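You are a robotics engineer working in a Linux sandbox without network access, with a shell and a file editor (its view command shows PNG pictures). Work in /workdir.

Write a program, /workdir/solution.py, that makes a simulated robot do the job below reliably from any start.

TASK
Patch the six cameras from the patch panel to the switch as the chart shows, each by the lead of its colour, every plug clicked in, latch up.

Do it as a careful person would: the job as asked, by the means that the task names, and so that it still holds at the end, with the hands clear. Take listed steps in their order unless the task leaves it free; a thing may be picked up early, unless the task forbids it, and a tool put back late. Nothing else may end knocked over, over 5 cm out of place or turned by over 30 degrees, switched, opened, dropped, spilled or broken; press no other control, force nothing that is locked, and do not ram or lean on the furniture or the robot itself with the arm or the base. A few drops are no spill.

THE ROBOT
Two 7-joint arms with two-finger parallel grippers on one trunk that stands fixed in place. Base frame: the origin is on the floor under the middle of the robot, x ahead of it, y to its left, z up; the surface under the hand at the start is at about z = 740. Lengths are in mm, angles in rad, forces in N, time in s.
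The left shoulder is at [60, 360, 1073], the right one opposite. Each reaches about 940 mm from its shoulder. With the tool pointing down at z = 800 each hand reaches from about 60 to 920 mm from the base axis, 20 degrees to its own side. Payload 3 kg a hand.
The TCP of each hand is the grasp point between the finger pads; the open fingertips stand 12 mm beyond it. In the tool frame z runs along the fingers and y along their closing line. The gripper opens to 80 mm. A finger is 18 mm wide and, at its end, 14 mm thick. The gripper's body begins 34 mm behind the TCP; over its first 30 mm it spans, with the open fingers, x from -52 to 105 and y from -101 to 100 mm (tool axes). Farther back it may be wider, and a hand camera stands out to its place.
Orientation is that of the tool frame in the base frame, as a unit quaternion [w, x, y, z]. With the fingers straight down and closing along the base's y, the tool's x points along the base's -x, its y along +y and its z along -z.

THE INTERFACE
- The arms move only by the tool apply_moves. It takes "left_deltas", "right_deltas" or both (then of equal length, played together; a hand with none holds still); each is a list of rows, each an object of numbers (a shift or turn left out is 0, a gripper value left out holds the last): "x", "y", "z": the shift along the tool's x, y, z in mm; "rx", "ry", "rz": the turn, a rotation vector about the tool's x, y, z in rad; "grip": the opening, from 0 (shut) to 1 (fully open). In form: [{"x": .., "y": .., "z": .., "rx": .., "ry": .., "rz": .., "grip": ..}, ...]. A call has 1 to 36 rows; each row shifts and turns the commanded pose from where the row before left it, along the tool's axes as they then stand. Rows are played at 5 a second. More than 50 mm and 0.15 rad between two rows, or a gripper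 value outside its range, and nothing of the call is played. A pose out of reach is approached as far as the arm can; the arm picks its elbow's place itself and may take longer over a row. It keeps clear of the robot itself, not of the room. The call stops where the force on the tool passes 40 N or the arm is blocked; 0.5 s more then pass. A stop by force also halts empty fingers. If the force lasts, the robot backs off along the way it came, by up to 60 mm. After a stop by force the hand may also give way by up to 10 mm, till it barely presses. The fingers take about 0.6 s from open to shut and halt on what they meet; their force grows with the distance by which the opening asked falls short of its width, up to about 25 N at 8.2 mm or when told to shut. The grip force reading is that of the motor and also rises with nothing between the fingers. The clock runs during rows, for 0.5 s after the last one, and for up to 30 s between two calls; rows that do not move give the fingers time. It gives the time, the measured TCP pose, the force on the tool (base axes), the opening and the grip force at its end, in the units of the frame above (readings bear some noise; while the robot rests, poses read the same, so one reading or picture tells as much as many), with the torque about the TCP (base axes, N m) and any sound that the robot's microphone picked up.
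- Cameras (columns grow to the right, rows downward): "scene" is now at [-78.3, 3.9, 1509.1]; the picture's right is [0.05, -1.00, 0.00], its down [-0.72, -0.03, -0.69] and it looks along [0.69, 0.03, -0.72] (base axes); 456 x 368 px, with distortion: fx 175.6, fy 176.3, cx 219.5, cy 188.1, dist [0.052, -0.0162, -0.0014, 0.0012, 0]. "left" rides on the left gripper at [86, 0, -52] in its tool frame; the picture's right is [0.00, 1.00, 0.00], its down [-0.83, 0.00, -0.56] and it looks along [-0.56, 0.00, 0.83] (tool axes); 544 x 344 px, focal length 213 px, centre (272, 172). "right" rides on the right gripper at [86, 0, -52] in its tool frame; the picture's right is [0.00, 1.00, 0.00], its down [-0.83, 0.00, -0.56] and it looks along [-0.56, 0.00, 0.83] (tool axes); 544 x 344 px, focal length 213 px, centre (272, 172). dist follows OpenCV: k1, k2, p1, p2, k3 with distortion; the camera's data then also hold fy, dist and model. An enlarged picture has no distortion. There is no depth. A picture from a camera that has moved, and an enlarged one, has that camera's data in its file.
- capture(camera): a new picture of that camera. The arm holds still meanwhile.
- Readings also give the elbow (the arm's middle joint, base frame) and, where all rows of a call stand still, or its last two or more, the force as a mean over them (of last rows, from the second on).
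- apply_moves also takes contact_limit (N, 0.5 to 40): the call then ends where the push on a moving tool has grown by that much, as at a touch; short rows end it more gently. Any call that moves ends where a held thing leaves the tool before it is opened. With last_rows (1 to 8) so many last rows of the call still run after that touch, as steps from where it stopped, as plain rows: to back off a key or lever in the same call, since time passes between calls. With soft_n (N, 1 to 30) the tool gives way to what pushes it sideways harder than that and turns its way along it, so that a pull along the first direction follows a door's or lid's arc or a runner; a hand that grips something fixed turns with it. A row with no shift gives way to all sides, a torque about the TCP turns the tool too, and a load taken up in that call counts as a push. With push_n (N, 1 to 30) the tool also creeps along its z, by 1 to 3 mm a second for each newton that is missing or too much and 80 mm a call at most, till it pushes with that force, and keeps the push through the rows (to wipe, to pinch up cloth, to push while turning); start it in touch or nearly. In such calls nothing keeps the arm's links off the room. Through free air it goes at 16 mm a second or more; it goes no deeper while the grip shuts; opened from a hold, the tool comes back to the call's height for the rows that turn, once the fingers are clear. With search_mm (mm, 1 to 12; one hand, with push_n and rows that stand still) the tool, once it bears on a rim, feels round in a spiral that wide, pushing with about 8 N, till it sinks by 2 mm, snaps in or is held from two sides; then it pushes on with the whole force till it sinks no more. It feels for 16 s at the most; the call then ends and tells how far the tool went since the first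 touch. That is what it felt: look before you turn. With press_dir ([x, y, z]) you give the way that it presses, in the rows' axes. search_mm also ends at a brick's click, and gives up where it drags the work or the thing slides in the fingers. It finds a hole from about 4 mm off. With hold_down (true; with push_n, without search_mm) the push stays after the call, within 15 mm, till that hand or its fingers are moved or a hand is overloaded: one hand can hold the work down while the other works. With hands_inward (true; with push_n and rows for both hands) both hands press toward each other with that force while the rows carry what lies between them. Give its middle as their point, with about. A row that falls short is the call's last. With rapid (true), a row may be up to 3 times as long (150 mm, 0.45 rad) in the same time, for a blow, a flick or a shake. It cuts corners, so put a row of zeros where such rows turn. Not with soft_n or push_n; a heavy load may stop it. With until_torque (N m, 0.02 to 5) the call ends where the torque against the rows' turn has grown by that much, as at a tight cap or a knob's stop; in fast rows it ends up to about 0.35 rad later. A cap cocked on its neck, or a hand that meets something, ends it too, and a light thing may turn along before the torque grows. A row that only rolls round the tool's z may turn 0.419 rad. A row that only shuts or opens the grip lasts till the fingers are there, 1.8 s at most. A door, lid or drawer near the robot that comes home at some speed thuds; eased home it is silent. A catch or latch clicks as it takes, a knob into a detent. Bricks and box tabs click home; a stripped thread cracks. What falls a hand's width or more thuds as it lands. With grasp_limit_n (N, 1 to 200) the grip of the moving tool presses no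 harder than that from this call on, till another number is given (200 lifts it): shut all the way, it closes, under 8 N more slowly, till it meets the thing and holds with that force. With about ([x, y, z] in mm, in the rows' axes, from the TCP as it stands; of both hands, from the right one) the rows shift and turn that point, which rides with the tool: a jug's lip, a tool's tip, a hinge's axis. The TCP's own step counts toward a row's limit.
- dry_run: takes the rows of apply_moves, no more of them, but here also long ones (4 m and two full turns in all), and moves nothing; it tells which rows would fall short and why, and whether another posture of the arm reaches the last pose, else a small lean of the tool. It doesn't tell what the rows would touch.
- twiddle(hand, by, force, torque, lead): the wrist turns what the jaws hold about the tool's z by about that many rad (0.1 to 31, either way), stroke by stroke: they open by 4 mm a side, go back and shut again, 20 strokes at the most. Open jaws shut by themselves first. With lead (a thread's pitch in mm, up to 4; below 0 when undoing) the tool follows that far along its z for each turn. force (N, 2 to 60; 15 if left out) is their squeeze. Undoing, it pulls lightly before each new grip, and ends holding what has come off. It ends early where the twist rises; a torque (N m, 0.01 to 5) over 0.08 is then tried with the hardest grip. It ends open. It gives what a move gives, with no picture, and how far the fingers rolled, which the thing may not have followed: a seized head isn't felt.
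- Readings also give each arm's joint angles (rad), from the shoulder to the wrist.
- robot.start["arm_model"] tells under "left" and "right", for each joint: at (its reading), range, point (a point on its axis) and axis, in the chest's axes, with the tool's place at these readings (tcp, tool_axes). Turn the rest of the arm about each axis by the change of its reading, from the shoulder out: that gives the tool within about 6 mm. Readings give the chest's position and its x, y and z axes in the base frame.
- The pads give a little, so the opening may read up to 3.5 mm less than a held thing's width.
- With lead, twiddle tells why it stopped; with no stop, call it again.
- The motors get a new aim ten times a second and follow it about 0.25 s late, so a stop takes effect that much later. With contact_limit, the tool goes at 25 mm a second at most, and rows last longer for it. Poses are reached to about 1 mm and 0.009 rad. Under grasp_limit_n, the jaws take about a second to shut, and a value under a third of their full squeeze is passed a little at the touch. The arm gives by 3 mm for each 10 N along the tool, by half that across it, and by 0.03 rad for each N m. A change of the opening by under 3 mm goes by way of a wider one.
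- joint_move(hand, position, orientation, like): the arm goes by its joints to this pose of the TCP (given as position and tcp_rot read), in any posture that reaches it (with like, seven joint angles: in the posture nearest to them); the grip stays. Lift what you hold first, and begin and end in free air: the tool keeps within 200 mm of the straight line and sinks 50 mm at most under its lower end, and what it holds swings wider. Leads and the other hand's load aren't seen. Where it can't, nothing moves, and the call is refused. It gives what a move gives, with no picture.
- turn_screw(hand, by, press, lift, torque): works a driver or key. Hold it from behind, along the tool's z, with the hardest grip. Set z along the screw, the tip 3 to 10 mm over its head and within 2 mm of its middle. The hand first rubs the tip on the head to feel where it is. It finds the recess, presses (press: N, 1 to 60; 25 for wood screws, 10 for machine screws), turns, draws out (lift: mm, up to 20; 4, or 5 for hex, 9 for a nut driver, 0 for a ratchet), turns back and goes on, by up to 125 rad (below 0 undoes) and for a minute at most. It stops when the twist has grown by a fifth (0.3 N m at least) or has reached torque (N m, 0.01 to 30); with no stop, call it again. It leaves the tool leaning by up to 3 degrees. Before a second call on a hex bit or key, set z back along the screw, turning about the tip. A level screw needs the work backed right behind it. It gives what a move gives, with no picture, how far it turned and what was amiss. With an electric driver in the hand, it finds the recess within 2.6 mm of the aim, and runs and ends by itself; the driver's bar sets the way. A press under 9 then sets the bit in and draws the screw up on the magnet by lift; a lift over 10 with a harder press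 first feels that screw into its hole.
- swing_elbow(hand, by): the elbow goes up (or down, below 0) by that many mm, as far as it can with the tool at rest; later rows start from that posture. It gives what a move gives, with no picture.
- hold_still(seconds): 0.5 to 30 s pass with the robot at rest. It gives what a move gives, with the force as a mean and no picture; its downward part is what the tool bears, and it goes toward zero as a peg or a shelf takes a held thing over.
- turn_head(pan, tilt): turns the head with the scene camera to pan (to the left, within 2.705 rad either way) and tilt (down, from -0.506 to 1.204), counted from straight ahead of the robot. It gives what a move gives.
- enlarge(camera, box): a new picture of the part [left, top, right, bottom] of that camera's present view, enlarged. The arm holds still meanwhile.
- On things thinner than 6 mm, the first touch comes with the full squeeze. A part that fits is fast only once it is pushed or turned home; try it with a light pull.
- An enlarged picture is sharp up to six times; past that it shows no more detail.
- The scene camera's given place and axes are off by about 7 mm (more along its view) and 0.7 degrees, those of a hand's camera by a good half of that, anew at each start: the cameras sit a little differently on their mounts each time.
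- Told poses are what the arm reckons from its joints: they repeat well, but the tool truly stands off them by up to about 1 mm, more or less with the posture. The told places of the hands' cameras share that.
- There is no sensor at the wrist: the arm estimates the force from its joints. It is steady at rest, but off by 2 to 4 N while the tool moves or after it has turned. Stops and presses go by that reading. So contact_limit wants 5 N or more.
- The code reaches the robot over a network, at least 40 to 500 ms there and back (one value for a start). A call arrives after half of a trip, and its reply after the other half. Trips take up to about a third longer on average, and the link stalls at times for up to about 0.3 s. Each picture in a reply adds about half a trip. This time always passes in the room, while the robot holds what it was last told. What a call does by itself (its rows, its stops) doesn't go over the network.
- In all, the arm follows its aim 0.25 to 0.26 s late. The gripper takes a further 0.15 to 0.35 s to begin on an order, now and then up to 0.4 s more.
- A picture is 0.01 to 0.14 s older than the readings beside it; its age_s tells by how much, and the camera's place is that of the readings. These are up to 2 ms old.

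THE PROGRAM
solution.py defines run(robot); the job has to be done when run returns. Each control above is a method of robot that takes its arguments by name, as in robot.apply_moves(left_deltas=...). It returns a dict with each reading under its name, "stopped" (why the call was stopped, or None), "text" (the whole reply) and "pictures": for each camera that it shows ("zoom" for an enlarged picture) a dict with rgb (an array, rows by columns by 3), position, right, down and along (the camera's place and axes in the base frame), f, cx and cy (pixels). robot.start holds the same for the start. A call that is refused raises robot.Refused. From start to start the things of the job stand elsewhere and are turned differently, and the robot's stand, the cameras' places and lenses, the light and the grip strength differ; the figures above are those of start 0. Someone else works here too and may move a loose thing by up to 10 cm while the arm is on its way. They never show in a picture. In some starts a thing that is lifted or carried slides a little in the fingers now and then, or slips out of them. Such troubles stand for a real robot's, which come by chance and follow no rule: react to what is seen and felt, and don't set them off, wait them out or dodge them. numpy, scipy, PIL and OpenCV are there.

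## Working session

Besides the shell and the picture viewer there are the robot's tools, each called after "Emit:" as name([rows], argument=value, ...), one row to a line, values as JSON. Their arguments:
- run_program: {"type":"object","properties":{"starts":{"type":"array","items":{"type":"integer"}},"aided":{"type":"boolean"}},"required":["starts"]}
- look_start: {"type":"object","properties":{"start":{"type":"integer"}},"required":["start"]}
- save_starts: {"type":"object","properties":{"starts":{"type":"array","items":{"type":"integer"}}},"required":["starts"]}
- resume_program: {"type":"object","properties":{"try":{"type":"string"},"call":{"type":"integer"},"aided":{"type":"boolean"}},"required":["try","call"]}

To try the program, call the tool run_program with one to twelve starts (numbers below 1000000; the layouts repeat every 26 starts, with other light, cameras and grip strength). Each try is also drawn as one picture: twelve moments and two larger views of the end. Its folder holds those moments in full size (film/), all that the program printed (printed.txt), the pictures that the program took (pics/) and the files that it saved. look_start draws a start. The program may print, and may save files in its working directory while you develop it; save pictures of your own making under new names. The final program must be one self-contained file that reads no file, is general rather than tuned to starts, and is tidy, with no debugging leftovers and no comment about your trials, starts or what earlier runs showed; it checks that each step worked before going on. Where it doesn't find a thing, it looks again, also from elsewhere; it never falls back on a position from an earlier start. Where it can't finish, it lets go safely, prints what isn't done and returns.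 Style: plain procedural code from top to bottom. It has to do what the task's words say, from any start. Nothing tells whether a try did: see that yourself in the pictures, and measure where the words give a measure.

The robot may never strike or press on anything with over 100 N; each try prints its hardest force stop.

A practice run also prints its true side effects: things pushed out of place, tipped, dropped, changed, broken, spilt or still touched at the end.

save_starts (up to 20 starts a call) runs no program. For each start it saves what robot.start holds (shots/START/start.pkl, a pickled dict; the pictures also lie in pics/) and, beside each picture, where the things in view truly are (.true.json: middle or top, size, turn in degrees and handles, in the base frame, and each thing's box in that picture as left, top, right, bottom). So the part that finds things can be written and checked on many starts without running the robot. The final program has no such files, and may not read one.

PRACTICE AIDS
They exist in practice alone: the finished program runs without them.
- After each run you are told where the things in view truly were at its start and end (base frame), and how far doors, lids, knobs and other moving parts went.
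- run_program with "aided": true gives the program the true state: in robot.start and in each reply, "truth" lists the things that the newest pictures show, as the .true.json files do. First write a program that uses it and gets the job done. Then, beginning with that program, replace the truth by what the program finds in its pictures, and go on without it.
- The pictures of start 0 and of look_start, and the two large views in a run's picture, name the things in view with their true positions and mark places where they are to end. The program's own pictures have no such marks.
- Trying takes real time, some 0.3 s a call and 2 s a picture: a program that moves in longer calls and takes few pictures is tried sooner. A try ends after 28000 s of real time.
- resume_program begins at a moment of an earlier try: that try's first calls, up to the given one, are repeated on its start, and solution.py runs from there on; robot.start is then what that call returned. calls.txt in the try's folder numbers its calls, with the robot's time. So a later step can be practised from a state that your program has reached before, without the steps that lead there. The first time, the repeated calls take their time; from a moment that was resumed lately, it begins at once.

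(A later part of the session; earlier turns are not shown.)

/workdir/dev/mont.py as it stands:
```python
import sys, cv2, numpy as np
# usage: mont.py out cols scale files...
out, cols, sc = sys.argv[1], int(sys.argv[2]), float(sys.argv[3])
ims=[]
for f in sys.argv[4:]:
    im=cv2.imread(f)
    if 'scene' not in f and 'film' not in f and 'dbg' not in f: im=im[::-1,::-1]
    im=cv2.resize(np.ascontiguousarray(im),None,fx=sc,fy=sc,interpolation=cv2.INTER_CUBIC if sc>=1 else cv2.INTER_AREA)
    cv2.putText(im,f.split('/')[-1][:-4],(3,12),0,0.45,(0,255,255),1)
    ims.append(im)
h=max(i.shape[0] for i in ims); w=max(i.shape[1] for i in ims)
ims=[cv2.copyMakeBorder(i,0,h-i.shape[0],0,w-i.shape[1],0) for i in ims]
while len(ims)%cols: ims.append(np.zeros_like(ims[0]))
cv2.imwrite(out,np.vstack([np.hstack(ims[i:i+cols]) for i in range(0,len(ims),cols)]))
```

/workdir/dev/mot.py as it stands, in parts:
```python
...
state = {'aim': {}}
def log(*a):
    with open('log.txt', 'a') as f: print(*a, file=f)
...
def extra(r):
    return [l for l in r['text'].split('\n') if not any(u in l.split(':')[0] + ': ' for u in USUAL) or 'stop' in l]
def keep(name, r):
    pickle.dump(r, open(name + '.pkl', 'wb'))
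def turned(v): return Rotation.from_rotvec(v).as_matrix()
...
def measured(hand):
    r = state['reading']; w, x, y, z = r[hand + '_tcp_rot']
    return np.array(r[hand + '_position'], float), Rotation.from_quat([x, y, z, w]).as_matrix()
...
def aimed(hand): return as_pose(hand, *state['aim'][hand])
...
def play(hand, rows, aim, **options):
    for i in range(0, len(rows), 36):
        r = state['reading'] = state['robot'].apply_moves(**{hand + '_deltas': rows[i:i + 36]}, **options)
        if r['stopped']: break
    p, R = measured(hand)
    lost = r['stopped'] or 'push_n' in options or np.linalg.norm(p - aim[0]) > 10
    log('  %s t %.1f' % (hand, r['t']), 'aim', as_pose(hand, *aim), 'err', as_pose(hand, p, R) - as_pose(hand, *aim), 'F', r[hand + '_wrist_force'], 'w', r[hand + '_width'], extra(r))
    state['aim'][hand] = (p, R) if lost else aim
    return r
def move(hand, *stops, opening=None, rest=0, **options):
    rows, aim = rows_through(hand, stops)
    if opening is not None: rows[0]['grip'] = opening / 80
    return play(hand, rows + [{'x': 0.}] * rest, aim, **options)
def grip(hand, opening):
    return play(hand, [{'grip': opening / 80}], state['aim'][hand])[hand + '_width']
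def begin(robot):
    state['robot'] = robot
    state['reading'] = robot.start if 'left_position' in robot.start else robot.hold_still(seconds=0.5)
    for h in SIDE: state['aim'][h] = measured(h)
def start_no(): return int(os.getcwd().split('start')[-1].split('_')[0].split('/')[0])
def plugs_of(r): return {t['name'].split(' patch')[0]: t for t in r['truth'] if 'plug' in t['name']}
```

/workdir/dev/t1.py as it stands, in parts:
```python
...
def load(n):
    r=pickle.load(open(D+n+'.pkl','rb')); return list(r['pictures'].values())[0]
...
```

View /workdir/pics/m3.png

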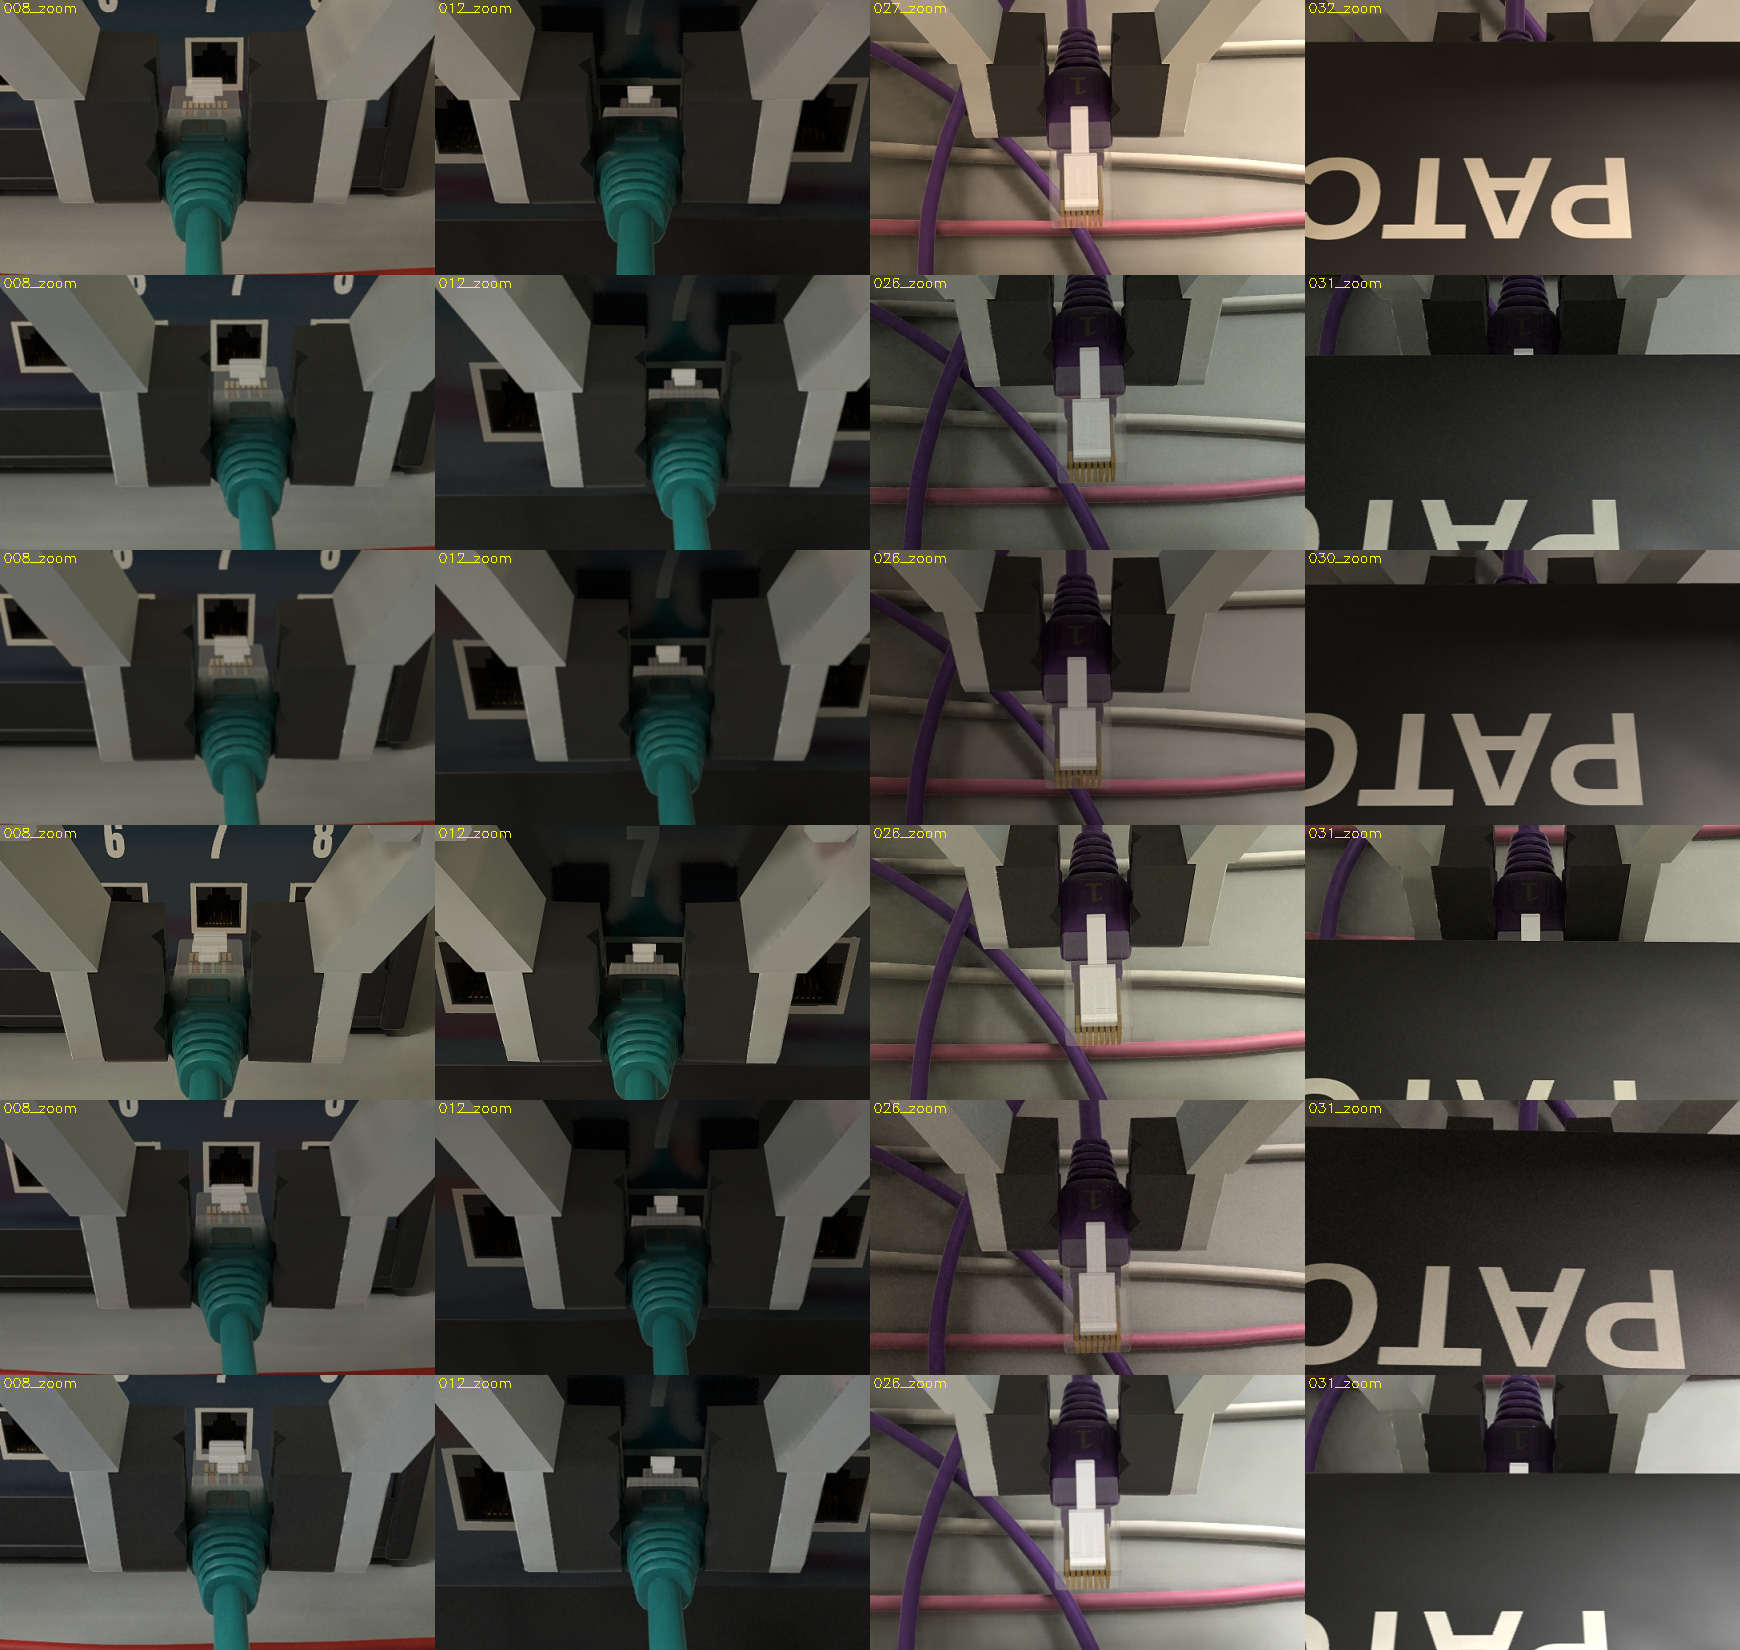

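```bash
cd /workdir; for s in 0 26 52 78 104 130; do echo == $s; grep '^  left' runs/011_start$s/log.txt | sed -n '2,9p' | cut -c1-190; done
```

```text
== 0
  left t 39.3 aim [498.97  33.77 799.98  89.87 -11.99] err [ 0.83 -0.37 -0.18  0.38  0.06] F [-1.0, -0.6, -1.2] w 26.3 []
  left t 41.9 aim [498.97  33.77 760.52  89.87 -11.99] err [ 0.83 -0.27  1.28  0.22  0.14] F [-1.0, 0.2, 3.1] w 26.3 []
  left t 43.6 aim [498.97  33.77 760.52  89.87 -11.99] err [ 1.03 -0.27  1.28  0.38  0.06] F [-0.5, -0.6, 3.2] w 12.6 []
  left t 54.3 aim [ 635.26  139.44  809.99 -180.16  -11.99] err [ 0.84  0.76  0.41  0.63 -0.18] F [-1.0, -0.4, -0.7] w 12.9 []
  left t 58.0 aim [ 702.24  139.26  794.98 -180.16  -11.99] err [ 0.56  0.74  0.52  0.63 -0.18] F [0.2, -0.6, -0.3] w 12.6 []
  left t 63.3 aim [ 702.24  139.26  794.98 -180.16  -11.99] err [18.16 -0.56 -0.38 -0.07  0.06] F [-2.3, -0.9, -0.9] w 12.6 ['the left tool went since the first touch: [12.0, -1.0, 0.0]', 'h
  left t 65.9 aim [ 720.4   138.7   794.6  -180.23  -11.93] err [0. 0. 0. 0. 0.] F [-1.1, 0.0, -1.1] w 15.5 []
  left t 68.5 aim [ 720.39  138.65  914.59 -180.23  -11.93] err [-0.09 -0.15 -0.19  0.01  0.  ] F [0.0, -0.5, -1.2] w 15.5 []
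== 26
  left t 34.2 aim [498.91  33.77 799.98  89.87 -11.99] err [ 0.79  0.43 -0.68  0.58 -0.02] F [-4.0, -2.0, -0.4] w 26.2 []
  left t 36.4 aim [498.92  33.77 760.52  89.87 -11.99] err [ 0.48 -0.47  1.18  0.27 -0.11] F [-4.9, -2.2, 2.3] w 26.0 []
  left t 37.7 aim [498.92  33.77 760.52  89.87 -11.99] err [ 0.78 -0.37  1.18  0.21 -0.1 ] F [-3.4, -1.7, 2.2] w 12.4 []
  left t 47.8 aim [ 635.2   139.42  809.97 -180.16  -11.99] err [0.   0.28 0.03 0.36 0.06] F [3.3, 3.5, 5.3] w 12.6 []
  left t 50.7 aim [ 702.27  139.24  796.92 -180.16  -11.99] err [ 0.03  0.96 -0.22  0.36  0.06] F [2.4, 3.5, 5.3] w 12.6 []
  left t 68.4 aim [ 702.27  139.24  796.92 -180.16  -11.99] err [8.23 5.56 1.08 0.06 0.74] F [-1.0, -3.9, 1.8] w 12.4 ['the left tool went since the first touch: [1.3, 4.8, 1.8]']
  left t 70.6 aim [ 710.5   144.8   798.   -180.1   -11.25] err [-0.1   2.7   1.3   0.35 -0.  ] F [2.3, 3.1, 5.1] w 16.3 []
  left t 72.8 aim [ 710.49  144.84  918.   -180.13  -11.25] err [ 2.31  4.46  2.1   0.38 -0.  ] F [1.9, 3.0, 5.9] w 16.3 []
== 52
  left t 33.1 aim [498.93  33.8  799.98  89.87 -11.99] err [ 1.77  0.2  -0.28  0.67 -0.1 ] F [2.4, 2.4, -0.5] w 25.9 []
  left t 35.2 aim [498.93  33.81 760.51  89.87 -11.99] err [ 1.17 -0.21  1.29  0.53 -0.1 ] F [3.9, 3.7, 3.0] w 25.9 []
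  left t 36.5 aim [498.93  33.81 760.51  89.87 -11.99] err [ 1.27 -0.01  1.19  0.55 -0.1 ] F [3.0, 4.5, 5.2] w 12.6 []
  left t 46.6 aim [ 635.25  139.42  809.99 -180.16  -11.99] err [ 0.55  0.78 -0.49  0.72  0.17] F [-1.9, -4.3, -0.3] w 12.6 []
  left t 49.3 aim [ 702.25  137.34  794.88 -180.16  -11.99] err [ 0.55  1.06 -0.48  0.25  0.17] F [-1.9, -4.6, 0.5] w 12.6 []
  left t 55.4 aim [ 702.25  137.34  794.88 -180.16  -11.99] err [18.85  2.26 -0.38 -0.33  0.51] F [-4.0, -2.8, -0.1] w 12.6 ['the left tool went since the first touch: [12.2, 1.6, 0.1]', 'he
  left t 57.0 aim [ 721.1   139.6   794.5  -180.49  -11.48] err [ 0.    0.    0.1  -0.   -0.11] F [-3.6, -3.5, 0.3] w 16.4 []
  left t 59.1 aim [ 721.12  139.6   914.5  -180.49  -11.48] err [ 0.08 -0.9   0.7   0.05 -0.11] F [-1.7, -4.8, 1.4] w 16.4 []
== 78
  left t 35.2 aim [498.94  33.8  799.98  89.87 -11.99] err [ 1.06 -0.1  -0.08  0.55 -0.02] F [0.6, -2.4, 1.0] w 25.9 []
  left t 37.6 aim [498.94  33.8  760.51  89.87 -11.99] err [ 1.76  0.1   1.39  0.3  -0.11] F [0.2, -3.4, 0.9] w 25.9 ['stops so far: 1, the hardest at 40 N', 'stopped in row 7 (left hand): t
  left t 39.0 aim [500.7   33.9  761.9   90.17 -12.1 ] err [0.  0.2 0.  0.  0. ] F [0.1, -3.8, 0.9] w 12.7 ['stops so far: 1, the hardest at 40 N']
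  left t 49.3 aim [ 635.26  139.44  809.98 -180.16  -11.99] err [ 0.54  0.16  0.02  0.28 -0.07] F [0.7, 3.3, -2.2] w 12.7 ['stops so far: 1, the hardest at 40 N']
  left t 52.4 aim [ 702.21  137.75  793.63 -180.16  -11.99] err [ 0.19  0.05 -0.03  0.28 -0.07] F [0.5, 3.8, -1.8] w 12.7 ['stops so far: 1, the hardest at 40 N']
  left t 70.2 aim [ 702.21  137.75  793.63 -180.16  -11.99] err [7.09 5.75 7.17 0.18 0.4 ] F [-8.6, 5.6, -2.7] w 12.7 ['the left tool went since the first touch: [0.2, 5.7, 7.4]', 'stops so 
  left t 72.5 aim [ 709.3   143.5   800.8  -179.98  -11.59] err [-0.1 -0.2  0.3  0.   0. ] F [0.0, 3.1, -1.4] w 15.7 ['stops so far: 1, the hardest at 40 N']
  left t 74.9 aim [ 709.3   143.53  920.75 -179.97  -11.59] err [ 2.1  -0.23  1.05 -0.07 -0.46] F [0.3, 3.1, -2.9] w 15.7 ['stops so far: 1, the hardest at 40 N']
== 104
  left t 38.5 aim [499.01  33.86 800.02  89.87 -11.99] err [ 0.79  1.04 -1.12  0.29  0.06] F [5.1, 3.1, 1.2] w 25.7 []
  left t 40.8 aim [498.91  33.84 760.46  89.87 -11.99] err [0.29 1.26 0.74 0.29 0.06] F [3.6, 3.8, 6.4] w 25.5 []
  left t 42.2 aim [498.91  33.84 760.46  89.87 -11.99] err [0.59 1.16 0.74 0.29 0.06] F [5.1, 3.5, 4.7] w 12.7 []
  left t 52.5 aim [ 635.25  139.48  810.05 -180.16  -11.99] err [ 0.65  1.22 -0.55  0.4   0.06] F [-6.9, -4.4, -2.2] w 12.7 []
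  left t 55.7 aim [ 702.18  139.3   790.94 -180.16  -11.99] err [ 0.22  2.   -0.64  0.4   0.06] F [-7.8, -3.8, -2.5] w 12.7 []
  left t 69.5 aim [ 702.18  139.3   790.94 -180.16  -11.99] err [16.62 -0.2  -1.04  0.67  0.85] F [-8.4, -3.5, -1.6] w 12.7 ['the left tool went since the first touch: [11.9, -1.4, -0.1]', '
  left t 71.6 aim [ 718.8   139.1   789.9  -179.49  -11.14] err [-0.4   0.    0.    0.01 -0.11] F [-6.8, -4.0, -2.5] w 15.9 []
  left t 74.0 aim [ 718.83  139.15  909.87 -179.48  -11.14] err [-0.63 -0.35 -0.07 -0.06 -0.11] F [-6.8, -3.5, -3.4] w 15.9 []
== 130
  left t 38.5 aim [498.96  33.82 799.99  89.87 -11.99] err [-1.56 -0.02 -0.09 -0.28  0.06] F [3.6, 3.0, -3.1] w 26.4 []
  left t 40.8 aim [498.96  33.82 760.53  89.87 -11.99] err [-2.06 -0.32  1.77 -0.28 -0.02] F [2.8, 2.0, 0.1] w 26.4 []
  left t 42.3 aim [498.96  33.82 760.53  89.87 -11.99] err [-2.06 -0.32  1.87 -0.27 -0.02] F [2.2, 1.9, 0.7] w 12.5 []
  left t 52.9 aim [ 635.22  139.43  810.   -180.16  -11.99] err [-1.22 -0.13 -0.3   0.13 -0.07] F [-5.6, -2.8, 4.2] w 12.5 []
  left t 56.1 aim [ 702.27  138.24  795.61 -180.16  -11.99] err [-0.97 -0.24 -0.31  0.03  0.17] F [-6.4, -2.4, 3.0] w 12.5 []
  left t 74.2 aim [ 702.27  138.24  795.61 -180.16  -11.99] err [ 7.53  7.86  3.49 -0.11  0.4 ] F [-12.9, -2.2, 1.5] w 12.5 ['the left tool went since the first touch: [0.4, 8.2, 4.4]']
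  left t 76.8 aim [ 709.8   146.1   799.1  -180.27  -11.59] err [ 0.   -0.3   0.4  -0.11  0.  ] F [-4.8, -1.6, 2.8] w 15.5 []
  left t 79.2 aim [ 709.78  146.07  919.15 -180.24  -11.59] err [ 2.02  1.33  1.15 -0.12 -0.  ] F [-6.1, -2.4, 3.9] w 15.5 []
```

```bash
cd /workdir; python3 - <<'EOF'
s=open('dev/mot.py').read()
s=s.replace("    state['aim'][hand] = (p, R) if lost else aim\n","""    share = 1. if lost else .4
    state['aim'][hand] = (aim[0] + share * (p - aim[0]), aim[1] @ turned(share * Rotation.from_matrix(aim[1].T @ R).as_rotvec()))
""")
open('dev/mot.py','w').write(s)
EOF
cat > dev/e2.py <<'EOF'
import json
def run(robot):
    begin(robot); n = start_no(); rng = np.random.default_rng(n)
    kx, ky, kyaw = json.load(open('/workdir/dev/kits.json'))[str(n % 26)]
    def kit(x, y, z, yaw=0, pitch=0):
        q = complex(kx, ky) + complex(x, y) * np.exp(1j * np.radians(kyaw))
        return np.array([q.real, q.imag, z, yaw + kyaw, pitch])
    for hand, other, s, jy in (('right', 'left', -1, -164), ('left', 'right', 1, 164)):
        flip = (n // 26 + (s > 0)) % 2
        yaw = -s * 180 * flip; pitch = -12 if flip else 12
        yg = -s * 90 - (-s * 180 * flip)
        box = [192, 190, 352, 291] if flip else [200, 215, 344, 306]
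        move(other, (kit(-215, -s * 330, 1000), 45))
        move(hand, (kit(-236, s * 58, 800, yg, pitch), 45), opening=26)
        move(hand, (kit(-236, s * 58, 770, yg, pitch), 12))
        move(hand, (kit(-236, s * 58, 764, yg, pitch), 3), (kit(-236, s * 58, 761, yg, pitch), 1.1))
        grip(hand, 0)
        z = measured(hand)[0][2]
        keep(hand + '_ref', dict(robot.enlarge(camera=hand, box=box), pose=measured(hand)))
        move(hand, (kit(-236, s * 58, 820, yg, pitch), 20), (kit(-180, s * 100, 830, yg / 2 + yaw / 2, pitch), 25), (kit(-100, jy, 810, yaw, pitch), 25), rest=2)
        z0 = 786 + z - 753
        for k, push in enumerate([1.5, 2, 2, 2, 3, 3, 3, 4, 4, 4, 5, 5, 6, 8]):
            dy, dz = rng.normal(0, 1.2, 2); width = [2, 3, 5][n // 52 % 3]
            move(hand, (kit(-60, jy + dy, z0 + dz, yaw, pitch), 12))
            r = robot.enlarge(camera=hand, box=box); keep('%s_held%d' % (hand, k), dict(r, pose=measured(hand)))
            t = plugs_of(r).get('first purple') if s > 0 else None
            move(hand, (kit(-31, jy + dy, z0 + dz, yaw, pitch), 6), rest=1)
            R = state['aim'][hand][1]
            d = [float(v) for v in R.T @ (kit(1, 0, 0) - kit(0, 0, 0))[:3]]
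            p0 = measured(hand)[0]; t0 = state['reading']['t']
            r = play(hand, [{'x': 0.}], state['aim'][hand], push_n=push, search_mm=width, press_dir=d)
            log('SEARCH', hand, 'flip', flip, 'w', width, 'push', push, 'from', (p0 - kit(-31, jy, z0)[:3])[1:].round(1), 'to', (measured(hand)[0] - kit(-14, jy, z0)[:3]).round(1), 'dt %.1f' % (r['t'] - t0), t and t['tilt'], [l[-22:] if 'went' in l else l[:70] for l in extra(r)])
            if 'snap' in r['text']: break
            move(hand, (aimed(hand) - [18, 0, 0, 0, 0], 4))
        else:
            continue
        log('PULL', move(hand, (aimed(hand) - [2.5, 0, 0, 0, 0], 1), rest=2)[hand + '_wrist_force'])
        move(hand, (aimed(hand) + [2, 0, 0, 0, 0], 1))
        grip(hand, 16)
        move(hand, (aimed(hand) + [0, 0, 120, 0, 0], 20))
EOF
cat dev/mot.py dev/e2.py > solution.py
```

```text
(no output)
```

Emit:
run_program(starts=[0,26,52,78,104,130], aided=true)

```text
start 0: the program ran to its end; ended at 127 s after 46 calls; force stops 1, the hardest at 40 N; side effects: none; picture: runs/012_start0/film.png
truly, at the start (base frame, mm): orange patch lead middle [589.0, -218.0, 751.0]; first orange patch plug middle [568.0, -76.0, 753.0], turned 0.0 degrees; second orange patch plug middle [611.0, -76.0, 753.0], turned 0.0 degrees; purple patch lead middle [520.0, 169.0, 751.0]; first purple patch plug middle [499.0, 27.0, 753.0], turned 180.0 degrees; second purple patch plug middle [541.0, 27.0, 753.0], turned 180.0 degrees; red patch lead middle [659.0, -218.0, 751.0]; first red patch plug middle [638.0, -76.0, 753.0], turned 0.0 degrees; second red patch plug middle [681.0, -76.0, 753.0], turned 0.0 degrees; white patch lead middle [590.0, 169.0, 751.0]; first white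 patch plug middle [569.0, 27.0, 753.0], turned 180.0 degrees; second white patch plug middle [611.0, 27.0, 753.0], turned 180.0 degrees; pink patch lead middle [660.0, 169.0, 751.0]; first pink patch plug middle [639.0, 27.0, 753.0], turned 180.0 degrees; second pink patch plug middle [681.0, 27.0, 753.0], turned 180.0 degrees; teal patch lead middle [519.0, -218.0, 751.0]
truly, at the end (base frame, mm): orange patch lead middle [590.0, -218.0, 751.0]; first orange patch plug middle [569.0, -76.0, 753.0], turned 0.0 degrees; second orange patch plug middle [610.0, -76.0, 753.0], turned 0.0 degrees; purple patch lead middle [649.0, 111.0, 762.0]; first purple patch plug middle [727.0, 139.0, 786.0], turned -90.0 degrees; second purple patch plug middle [533.0, -2.0, 756.0], turned -32.0 degrees; red patch lead middle [659.0, -218.0, 751.0]; first red patch plug middle [639.0, -76.0, 753.0], turned 0.0 degrees; second red patch plug middle [680.0, -76.0, 753.0], turned 0.0 degrees; white patch lead middle [590.0, 169.0, 751.0]; first white patch plug middle [569.0, 27.0, 753.0], turned -180.0 degrees; second white patch plug middle [611.0, 27.0, 753.0], turned 180.0 degrees; pink patch lead middle [660.0, 169.0, 751.0]; first pink patch plug middle [639.0, 27.0, 753.0], turned -180.0 degrees; second pink patch plug middle [681.0, 27.0, 753.0], turned 179.0 degrees; teal patch lead middle [572.0, -219.0, 759.0]

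start 26: the program ran to its end; ended at 100 s after 36 calls; force stops 0; side effects: none; picture: runs/012_start26/film.png
truly, at the start (base frame, mm): orange patch lead middle [589.0, -218.0, 751.0]; first orange patch plug middle [568.0, -76.0, 753.0], turned 0.0 degrees; second orange patch plug middle [611.0, -76.0, 753.0], turned 0.0 degrees; purple patch lead middle [520.0, 169.0, 751.0]; first purple patch plug middle [499.0, 27.0, 753.0], turned 180.0 degrees; second purple patch plug middle [541.0, 27.0, 753.0], turned 180.0 degrees; red patch lead middle [659.0, -218.0, 751.0]; first red patch plug middle [638.0, -76.0, 753.0], turned 0.0 degrees; second red patch plug middle [681.0, -76.0, 753.0], turned 0.0 degrees; white patch lead middle [590.0, 169.0, 751.0]; first white patch plug middle [569.0, 27.0, 753.0], turned 180.0 degrees; second white patch plug middle [611.0, 27.0, 753.0], turned 180.0 degrees; pink patch lead middle [660.0, 169.0, 751.0]; first pink patch plug middle [639.0, 27.0, 753.0], turned 180.0 degrees; second pink patch plug middle [681.0, 27.0, 753.0], turned 180.0 degrees; teal patch lead middle [519.0, -218.0, 751.0]
truly, at the end (base frame, mm): orange patch lead middle [590.0, -218.0, 751.0]; first orange patch plug middle [570.0, -76.0, 753.0], turned -1.0 degrees; second orange patch plug middle [610.0, -76.0, 753.0], turned 0.0 degrees; purple patch lead middle [573.0, 173.0, 759.0]; first purple patch plug middle [727.0, 139.0, 786.0], turned -90.0 degrees; second purple patch plug middle [540.0, 27.0, 753.0], turned 175.0 degrees; red patch lead middle [659.0, -218.0, 751.0]; first red patch plug middle [639.0, -76.0, 753.0], turned 0.0 degrees; second red patch plug middle [681.0, -76.0, 753.0],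 turned 0.0 degrees; white patch lead middle [590.0, 169.0, 751.0]; first white patch plug middle [569.0, 27.0, 753.0], turned 180.0 degrees; second white patch plug middle [611.0, 27.0, 753.0], turned 180.0 degrees; pink patch lead middle [660.0, 169.0, 751.0]; first pink patch plug middle [638.0, 27.0, 753.0], turned 180.0 degrees; second pink patch plug middle [681.0, 27.0, 753.0], turned 180.0 degrees; teal patch lead middle [651.0, -157.0, 762.0]

start 52: the program ran to its end; ended at 105 s after 41 calls; force stops 0; side effects: none; picture: runs/012_start52/film.png
truly, at the start (base frame, mm): orange patch lead middle [589.0, -218.0, 751.0]; first orange patch plug middle [568.0, -76.0, 753.0], turned 0.0 degrees; second orange patch plug middle [610.0, -76.0, 753.0], turned 0.0 degrees; purple patch lead middle [520.0, 169.0, 751.0]; first purple patch plug middle [499.0, 27.0, 753.0], turned 180.0 degrees; second purple patch plug middle [541.0, 27.0, 753.0], turned 180.0 degrees; red patch lead middle [659.0, -218.0, 751.0]; first red patch plug middle [638.0, -77.0, 753.0], turned 0.0 degrees; second red patch plug middle [680.0, -77.0, 753.0], turned 0.0 degrees; white patch lead middle [590.0, 168.0, 751.0]; first white patch plug middle [569.0, 27.0, 753.0], turned 180.0 degrees; second white patch plug middle [611.0, 27.0, 753.0], turned 180.0 degrees; pink patch lead middle [660.0, 168.0, 751.0]; first pink patch plug middle [639.0, 27.0, 753.0], turned 180.0 degrees; second pink patch plug middle [681.0, 27.0, 753.0], turned 180.0 degrees; teal patch lead middle [519.0, -218.0, 751.0]
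truly, at the end (base frame, mm): orange patch lead middle [589.0, -218.0, 751.0]; first orange patch plug middle [568.0, -76.0, 753.0], turned 0.0 degrees; second orange patch plug middle [610.0, -76.0, 753.0], turned 0.0 degrees; purple patch lead middle [650.0, 108.0, 762.0]; first purple patch plug middle [727.0, 139.0, 786.0], turned -90.0 degrees; second purple patch plug middle [531.0, 0.0, 756.0], turned -34.0 degrees; red patch lead middle [659.0, -218.0, 751.0]; first red patch plug middle [638.0, -77.0, 753.0], turned 0.0 degrees; second red patch plug middle [680.0, -77.0, 753.0], turned 0.0 degrees; white patch lead middle [590.0, 168.0, 751.0]; first white patch plug middle [569.0, 27.0, 753.0], turned -180.0 degrees; second white patch plug middle [611.0, 27.0, 753.0], turned 180.0 degrees; pink patch lead middle [660.0, 168.0, 751.0]; first pink patch plug middle [639.0, 27.0, 753.0], turned -180.0 degrees; second pink patch plug middle [681.0, 27.0, 753.0], turned 179.0 degrees; teal patch lead middle [572.0, -219.0, 759.0]

start 78: the program ran to its end; ended at 103 s after 36 calls; force stops 0; side effects: none; picture: runs/012_start78/film.png
truly, at the start (base frame, mm): orange patch lead middle [589.0, -218.0, 751.0]; first orange patch plug middle [568.0, -76.0, 753.0], turned 0.0 degrees; second orange patch plug middle [610.0, -76.0, 753.0], turned 0.0 degrees; purple patch lead middle [520.0, 169.0, 751.0]; first purple patch plug middle [499.0, 27.0, 753.0], turned 180.0 degrees; second purple patch plug middle [541.0, 27.0, 753.0], turned 180.0 degrees; red patch lead middle [659.0, -218.0, 751.0]; first red patch plug middle [638.0, -77.0, 753.0], turned 0.0 degrees; second red patch plug middle [680.0, -77.0, 753.0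], turned 0.0 degrees; white patch lead middle [590.0, 168.0, 751.0]; first white patch plug middle [569.0, 27.0, 753.0], turned 180.0 degrees; second white patch plug middle [611.0, 27.0, 753.0], turned 180.0 degrees; pink patch lead middle [660.0, 168.0, 751.0]; first pink patch plug middle [639.0, 27.0, 753.0], turned 180.0 degrees; second pink patch plug middle [681.0, 27.0, 753.0], turned 180.0 degrees; teal patch lead middle [519.0, -218.0, 751.0]
truly, at the end (base frame, mm): orange patch lead middle [590.0, -218.0, 751.0]; first orange patch plug middle [570.0, -76.0, 753.0], turned -1.0 degrees; second orange patch plug middle [610.0, -76.0, 753.0], turned 0.0 degrees; purple patch lead middle [573.0, 172.0, 759.0]; first purple patch plug middle [727.0, 139.0, 786.0], turned -90.0 degrees; second purple patch plug middle [540.0, 26.0, 753.0], turned 172.0 degrees; red patch lead middle [659.0, -218.0, 751.0]; first red patch plug middle [639.0, -77.0, 753.0], turned 0.0 degrees; second red patch plug middle [681.0, -77.0, 753.0], turned 0.0 degrees; white patch lead middle [590.0, 168.0, 751.0]; first white patch plug middle [569.0, 27.0, 753.0], turned -180.0 degrees; second white patch plug middle [611.0, 27.0, 753.0], turned 180.0 degrees; pink patch lead middle [660.0, 168.0, 751.0]; first pink patch plug middle [639.0, 27.0, 753.0], turned 180.0 degrees; second pink patch plug middle [681.0, 27.0, 753.0], turned 180.0 degrees; teal patch lead middle [649.0, -159.0, 762.0]

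start 104: the program ran to its end; ended at 101 s after 36 calls; force stops 0; side effects: none; picture: runs/012_start104/film.png
truly, at the start (base frame, mm): orange patch lead middle [589.0, -218.0, 751.0]; first orange patch plug middle [568.0, -76.0, 753.0], turned 0.0 degrees; second orange patch plug middle [610.0, -76.0, 753.0], turned 0.0 degrees; purple patch lead middle [520.0, 169.0, 751.0]; first purple patch plug middle [499.0, 27.0, 753.0], turned 180.0 degrees; second purple patch plug middle [541.0, 27.0, 753.0], turned 180.0 degrees; red patch lead middle [659.0, -218.0, 751.0]; first red patch plug middle [638.0, -77.0, 753.0], turned 0.0 degrees; second red patch plug middle [680.0, -77.0, 753.0], turned 0.0 degrees; white patch lead middle [590.0, 168.0, 751.0]; first white patch plug middle [569.0, 27.0, 753.0], turned 180.0 degrees; second white patch plug middle [611.0, 27.0, 753.0], turned 180.0 degrees; pink patch lead middle [660.0, 168.0, 751.0]; first pink patch plug middle [639.0, 27.0, 753.0], turned 180.0 degrees; second pink patch plug middle [681.0, 27.0, 753.0], turned 180.0 degrees; teal patch lead middle [519.0, -218.0, 751.0]
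truly, at the end (base frame, mm): orange patch lead middle [590.0, -218.0, 751.0]; first orange patch plug middle [569.0, -76.0, 753.0], turned 0.0 degrees; second orange patch plug middle [611.0, -76.0, 753.0], turned 0.0 degrees; purple patch lead middle [652.0, 106.0, 762.0]; first purple patch plug middle [727.0, 139.0, 786.0], turned -90.0 degrees; second purple patch plug middle [531.0, 1.0, 756.0], turned -35.0 degrees; red patch lead middle [659.0, -218.0, 751.0]; first red patch plug middle [638.0, -77.0, 753.0], turned 0.0 degrees; second red patch plug middle [681.0, -77.0, 753.0], turned 0.0 degrees; white patch lead middle [590.0, 168.0, 751.0]; first white patch plug middle [569.0, 27.0, 753.0], turned -180.0 degrees; second white patch plug middle [611.0, 27.0, 753.0], turned 180.0 degrees; pink patch lead middle [660.0, 168.0, 751.0]; first pink patch plug middle [639.0, 27.0, 753.0], turned -180.0 degrees; second pink patch plug middle [681.0, 27.0, 753.0], turned 179.0 degrees; teal patch lead middle [572.0, -220.0, 759.0]

start 130: the program ran to its end; ended at 298 s after 96 calls; force stops 0; side effects: none; picture: runs/012_start130/film.png
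truly, at the start (base frame, mm): orange patch lead middle [589.0, -218.0, 751.0]; first orange patch plug middle [568.0, -76.0, 753.0], turned 0.0 degrees; second orange patch plug middle [611.0, -76.0, 753.0], turned 0.0 degrees; purple patch lead middle [520.0, 169.0, 751.0]; first purple patch plug middle [499.0, 27.0, 753.0], turned 180.0 degrees; second purple patch plug middle [541.0, 27.0, 753.0], turned 180.0 degrees; red patch lead middle [659.0, -218.0, 751.0]; first red patch plug middle [638.0, -76.0, 753.0], turned 0.0 degrees; second red patch plug middle [681.0, -76.0, 753.0], turned 0.0 degrees; white patch lead middle [590.0, 169.0, 751.0]; first white patch plug middle [569.0, 27.0, 753.0], turned 180.0 degrees; second white patch plug middle [611.0, 27.0, 753.0], turned 180.0 degrees; pink patch lead middle [660.0, 169.0, 751.0]; first pink patch plug middle [639.0, 27.0, 753.0], turned 180.0 degrees; second pink patch plug middle [681.0, 27.0, 753.0], turned 180.0 degrees; teal patch lead middle [519.0, -218.0, 751.0]
truly, at the end (base frame, mm): orange patch lead middle [592.0, -217.0, 751.0]; first orange patch plug middle [571.0, -76.0, 753.0], turned 2.0 degrees; second orange patch plug middle [610.0, -76.0, 753.0], turned 0.0 degrees; purple patch lead middle [574.0, 172.0, 759.0]; first purple patch plug middle [727.0, 139.0, 786.0], turned -90.0 degrees; second purple patch plug middle [540.0, 26.0, 753.0], turned 173.0 degrees; red patch lead middle [660.0, -218.0, 751.0]; first red patch plug middle [638.0, -76.0, 753.0], turned 0.0 degrees; second red patch plug middle [684.0, -76.0, 753.0], turned -2.0 degrees; white patch lead middle [590.0, 169.0, 751.0]; first white patch plug middle [569.0, 27.0, 753.0], turned -180.0 degrees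; second white patch plug middle [611.0, 27.0, 753.0], turned 180.0 degrees; pink patch lead middle [660.0, 169.0, 751.0]; first pink patch plug middle [639.0, 27.0, 753.0], turned 180.0 degrees; second pink patch plug middle [681.0, 27.0, 753.0], turned 180.0 degrees; teal patch lead middle [656.0, -165.0, 763.0]
```

```bash
cd /workdir; for s in 0 26 52 78 104 130; do echo == $s; grep -h -e SEARCH -e PULL runs/012_start$s/log.txt | sed 's/SEARCH //; s/stopped in row 1 ([a-z]* hand)//' | cut -c1-200; done; grep -h -B1 PULL runs/012_start*/log.txt | grep aim | cut -c1-200
```

```text
== 0
right flip 0 w 2 push 1.5 from [-0.1 -0.8] to [-2.  -0.7  0.5] dt 7.4 None ['ouch: [9.4, -0.9, 0.2]', ': it sank and bears again, or is held fro']
right flip 0 w 2 push 2 from [0.6 0.4] to [-0.6 -1.   0.5] dt 9.1 None ['uch: [10.7, -2.1, 0.1]', ': it sank and bears again, or is held fro']
right flip 0 w 2 push 2 from [-1.   0.1] to [ 0.4 -0.8  0.8] dt 7.2 None ['uch: [11.9, -0.3, 0.4]', 'heard: snap', ': it sank and bears again, or is held fro']
PULL [10.1, 1.9, -0.4]
left flip 1 w 2 push 1.5 from [1.2 1.1] to [-4.  -0.5  0. ] dt 6.9 90 ['uch: [9.6, -1.9, -1.0]', 'stops so far: 1, the hardest at 40 N', ': it sank and bears again, or is held from']
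left flip 1 w 2 push 2 from [-1.  -1.1] to [-1.1 -0.4  0.6] dt 9.3 90 ['ouch: [12.3, 0.0, 2.3]', 'heard: snap', 'stops so far: 1, the hardest at 40 N', ': it sank and bears again, or is held from']
PULL [6.7, -1.2, -2.6]
== 26
right flip 1 w 2 push 1.5 from [-2.2 -3.2] to [-12.5  -3.3  -6. ] dt 19.5 None ['uch: [0.1, -0.6, -2.2]']
right flip 1 w 2 push 2 from [1.8 1.9] to [-0.3 -0.  -0.1] dt 7.2 None ['ch: [12.2, -2.1, -1.1]', 'heard: snap', ': it sank and bears again, or is held fro']
PULL [7.4, 0.7, -2.3]
left flip 0 w 2 push 1.5 from [ 1.7 -0.7] to [-0.5  0.4  0.1] dt 8.6 90 ['uch: [12.2, -1.3, 0.9]', 'heard: snap', ': it sank and bears again, or is held from']
PULL [5.1, -0.8, -0.2]
== 52
right flip 0 w 3 push 1.5 from [-1.1  0. ] to [-3.4 -0.3 -0.2] dt 15.0 None ['ouch: [9.8, 0.2, -0.3]', ': it sank and bears again, or is held fro']
right flip 0 w 3 push 2 from [ 0.1 -0.5] to [-2.1 -0.1 -0.2] dt 5.8 None ['uch: [10.7, -0.2, 0.3]', ': it sank and bears again, or is held fro']
right flip 0 w 3 push 2 from [0.4 0.7] to [-0.8  0.1  0.2] dt 7.6 None ['uch: [2.6, -0.2, -0.2]', 'heard: snap', ': it sank and bears again, or is held fro']
PULL [4.6, 0.3, -2.2]
left flip 1 w 3 push 1.5 from [0.5 0.2] to [-0.2  0.3  0. ] dt 12.6 89 ['touch: [3.9, 0.0, 0.0]', 'heard: snap', ': it sank and bears again, or is held from']
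PULL [4.3, -6.8, -0.6]
== 78
right flip 1 w 3 push 1.5 from [-0.8  0.9] to [ 0.7 -0.4  0.2] dt 20.9 None ['uch: [12.3, 0.2, -0.3]', 'heard: snap', ': it sank and bears again, or is held fro']
PULL [2.9, -1.2, 0.9]
left flip 0 w 3 push 1.5 from [-0.4 -1.4] to [-2.9  0.8  0.5] dt 7.6 89 ['touch: [9.4, 1.9, 1.7]', ': it sank and bears again, or is held from']
left flip 0 w 3 push 2 from [ 1.1 -0.5] to [-0.1  0.8  0.4] dt 7.3 89 ['ouch: [12.1, 0.0, 0.9]', 'heard: snap', ': it sank and bears again, or is held from']
PULL [6.8, -2.6, -2.9]
== 104
right flip 0 w 5 push 1.5 from [0.3 1.1] to [-12.3   1.4   6.2] dt 19.6 None ['touch: [0.0, 0.6, 5.1]']
right flip 0 w 5 push 2 from [-1.1 -0.3] to [ 0.1 -0.   0.3] dt 6.6 None ['ouch: [12.2, 0.6, 0.3]', 'heard: snap', ': it sank and bears again, or is held fro']
PULL [7.4, 3.8, -0.1]
left flip 1 w 5 push 1.5 from [0.3 0.1] to [-0.  -0.2 -0.1] dt 9.6 90 ['ch: [12.2, -0.6, -0.3]', 'heard: snap', ': it sank and bears again, or is held from']
PULL [-1.8, -4.2, -4.4]
== 130
right flip 1 w 5 push 1.5 from [0.  0.4] to [-5.6 -0.  -3.9] dt 17.4 None ['uch: [3.9, -0.3, -4.1]', ': it sank and bears again, or is held fro']
right flip 1 w 5 push 2 from [-0.8  0. ] to [-4.9  0.4 -2.5] dt 15.6 None ['ouch: [4.5, 0.7, -2.6]', ': it sank and bears again, or is held fro']
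right flip 1 w 5 push 2 from [0.7 1.7] to [-9.1 -0.3  1. ] dt 12.4 None ['uch: [0.3, -1.0, -0.5]', ': it sank and bears again, or is held fro']
right flip 1 w 5 push 2 from [ 0.5 -0.1] to [-4.5  0.5 -2. ] dt 10.9 None ['ouch: [4.2, 0.5, -1.9]', ': it sank and bears again, or is held fro']
right flip 1 w 5 push 3 from [-0.8 -0.6] to [-3.8 -0.1 -0.1] dt 12.0 None ['touch: [4.7, 0.4, 0.4]', ': it sank and bears again, or is held fro']
right flip 1 w 5 push 3 from [-0.5 -0.7] to [-2.7 -0.7 -0.1] dt 10.7 None ['ouch: [2.8, -0.7, 0.3]', ': it sank and bears again, or is held fro']
right flip 1 w 5 push 3 from [-1.9 -0.8] to [-4.3 -0.5 -0.2] dt 5.9 None ['touch: [5.4, 0.8, 0.3]', ': it sank and bears again, or is held fro']
right flip 1 w 5 push 4 from [-1.2 -1.3] to [-4.3 -0.5 -0.5] dt 4.8 None ['touch: [5.3, 0.9, 1.3]', ': it sank and bears again, or is held fro']
right flip 1 w 5 push 4 from [ 1.6 -0.7] to [-3.9 -0.1 -0.4] dt 5.3 None ['ouch: [5.7, -1.9, 1.1]', ': it sank and bears again, or is held fro']
right flip 1 w 5 push 4 from [ 1.  -0.9] to [-3.9 -0.3 -0.4] dt 5.4 None ['ouch: [5.6, -1.6, 1.1]', ': it sank and bears again, or is held fro']
right flip 1 w 5 push 5 from [ 1.7 -0.6] to [-3.1  0.1 -0.1] dt 5.4 None ['ouch: [6.2, -1.5, 1.0]', ': it sank and bears again, or is held fro']
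right flip 1 w 5 push 5 from [ 1.3 -1.4] to [-4.1 -0.1 -1.1] dt 8.0 None ['ouch: [5.4, -1.8, 0.4]', ': it sank and bears again, or is held fro']
right flip 1 w 5 push 6 from [ 0.  -0.9] to [ 3.9 -0.1  5.7] dt 14.4 None ['ouch: [8.5, -0.2, 6.9]', 'heard: snap', ': it sank and bears again, or is held fro']
PULL [4.6, 2.9, -8.1]
left flip 0 w 5 push 1.5 from [-0.1 -1.8] to [-11.9   4.8  -3.4] dt 19.7 90 ['uch: [-0.1, 4.7, -2.1]']
left flip 0 w 5 push 2 from [ 2.  -2.1] to [0.5 1.  0.5] dt 7.8 90 ['uch: [12.6, -1.3, 2.1]', 'heard: snap', ': it sank and bears again, or is held from']
PULL [6.2, 0.8, -2.0]
  right t 60.5 aim [ 718.35 -189.6   795.29   -0.1    12.05] err [ 2.45 -0.1   0.11 -0.02  0.01] F [10.1, 1.9, -0.4] w 12.6 []
  left t 120.2 aim [ 717.65  138.82  795.29 -180.37  -11.94] err [ 2.35 -0.02  0.01 -0.   -0.11] F [6.7, -1.2, -2.6] w 12.6 ['stops so far: 1, the hardest at 40 N']
  right t 53.2 aim [ 718.05 -188.79  794.88   -0.22   12.29] err [ 2.45 -0.01  0.02 -0.02  0.  ] F [7.4, 3.8, -0.1] w 12.7 []
  left t 95.5 aim [ 718.75  139.02  794.19 -180.47  -11.93] err [ 2.35  0.08  0.01  0.14 -0.13] F [-1.8, -4.2, -4.4] w 12.7 []
  right t 227.2 aim [ 721.75 -188.89  800.73  179.84  -10.67] err [ 2.55 -0.11 -0.03 -0.09 -0.11] F [4.6, 2.9, -8.1] w 12.2 []
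  left t 292.3 aim [719.15 140.19 795.5    0.11  11.36] err [2.55 0.01 0.   0.   0.  ] F [6.2, 0.8, -2.0] w 12.5 []
  right t 57.5 aim [ 717.65 -188.8   794.89  179.98  -11.93] err [ 2.45 -0.1   0.01 -0.12 -0.  ] F [7.4, 0.7, -2.3] w 12.4 []
  left t 95.1 aim [718.25 139.6  794.98  -0.13  12.17] err [2.45 0.1  0.02 0.02 0.11] F [5.1, -0.8, -0.2] w 12.4 []
  right t 57.3 aim [ 717.15 -188.69  794.89   -0.21   12.06] err [2.45 0.09 0.01 0.   0.11] F [4.6, 0.3, -2.2] w 12.6 []
  left t 100.5 aim [ 718.55  139.51  794.99 -180.35  -11.93] err [ 2.45 -0.01  0.01  0.01 -0.  ] F [4.3, -6.8, -0.6] w 12.6 []
  right t 46.8 aim [ 718.65 -189.2   794.89  180.02  -12.05] err [ 2.45  0.1   0.11 -0.11  0.  ] F [2.9, -1.2, 0.9] w 12.7 []
  left t 97.9 aim [718.65 140.   795.1   -0.1   11.82] err [ 2.35 -0.    0.   -0.02  0.  ] F [6.8, -2.6, -2.9] w 12.7 []
```

```bash
cd /workdir; grep -m1 -B2 'stops so far' runs/012_start0/log.txt | cut -c1-420; head -8 runs/012_start130/log.txt | cut -c1-200;  python3 dev/mont.py pics/m3.png 3 1 $(ls runs/012_start130/pics/*zoom.png | sed -n '1p;2p;13p') $(ls runs/012_start78/pics/*zoom.png | sed -n '1p;2p;3p') $(ls runs/012_start26/pics/*zoom.png | sed -n '1p;2p;5p')
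```

```text
  left t 74.8 aim [498.93  33.85 769.98  89.87 -12.02] err [ 0.27  0.45 -0.48  0.14 -0.24] F [-1.5, -0.7, -0.4] w 25.9 []
  left t 77.0 aim [498.94  33.8  761.04  89.86 -12.  ] err [-0.14  0.    0.66  0.15 -0.26] F [-2.7, -0.6, 2.2] w 25.9 []
  left t 78.6 aim [498.88  33.8  761.31  89.92 -12.11] err [-0.48  0.3   0.39  0.09  0.33] F [-2.6, -0.4, -0.1] w 12.6 ['stops so far: 1, the hardest at 40 N', 'stopped in row 1 (left hand): the force on the tool passed its limit at 40 N (the readings are from after the stop); the commanded pose is now the measured one']
  left t 1.5 aim [ 520.71  305.78 1000.02   -0.17    0.  ] err [-0.11  0.02 -0.22  0.29 -0.11] F [1.1, 0.1, 0.0] w 79.9 []
  right t 5.0 aim [498.68 -82.15 800.03 -90.15 -12.  ] err [-0.08  0.35  0.37 -0.2   0.06] F [1.4, -3.7, 5.2] w 25.4 []
  right t 6.5 aim [498.66 -82.15 769.99 -90.15 -11.97] err [-0.06 -0.45 -0.09  0.05 -0.03] F [1.4, -3.8, 6.2] w 25.4 []
  right t 8.6 aim [498.64 -82.17 760.99 -90.17 -11.99] err [-0.04 -0.33  0.91  0.09 -0.02] F [0.6, -2.9, 9.4] w 25.7 []
  right t 10.1 aim [498.62 -82.3  761.36 -90.14 -12.  ] err [ 0.28 -0.3   0.64  0.05  0.07] F [1.3, -2.8, 9.6] w 12.5 []
  right t 21.1 aim [ 634.41 -188.59  810.    179.84  -11.98] err [-0.01  0.39 -1.1  -0.18  0.39] F [-3.0, 3.5, -8.5] w 12.2 []
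  right t 22.9 aim [ 674.34 -188.38  796.1   179.82  -12.  ] err [-1.04  0.38 -0.7  -0.16  0.06] F [-0.9, 2.2, -6.1] w 12.2 []
  right t 25.5 aim [ 703.4  -188.43  796.14  179.87  -12.03] err [ 0.3  -0.27 -0.74 -0.21  0.09] F [-2.9, 2.0, -7.8] w 12.2 []
```

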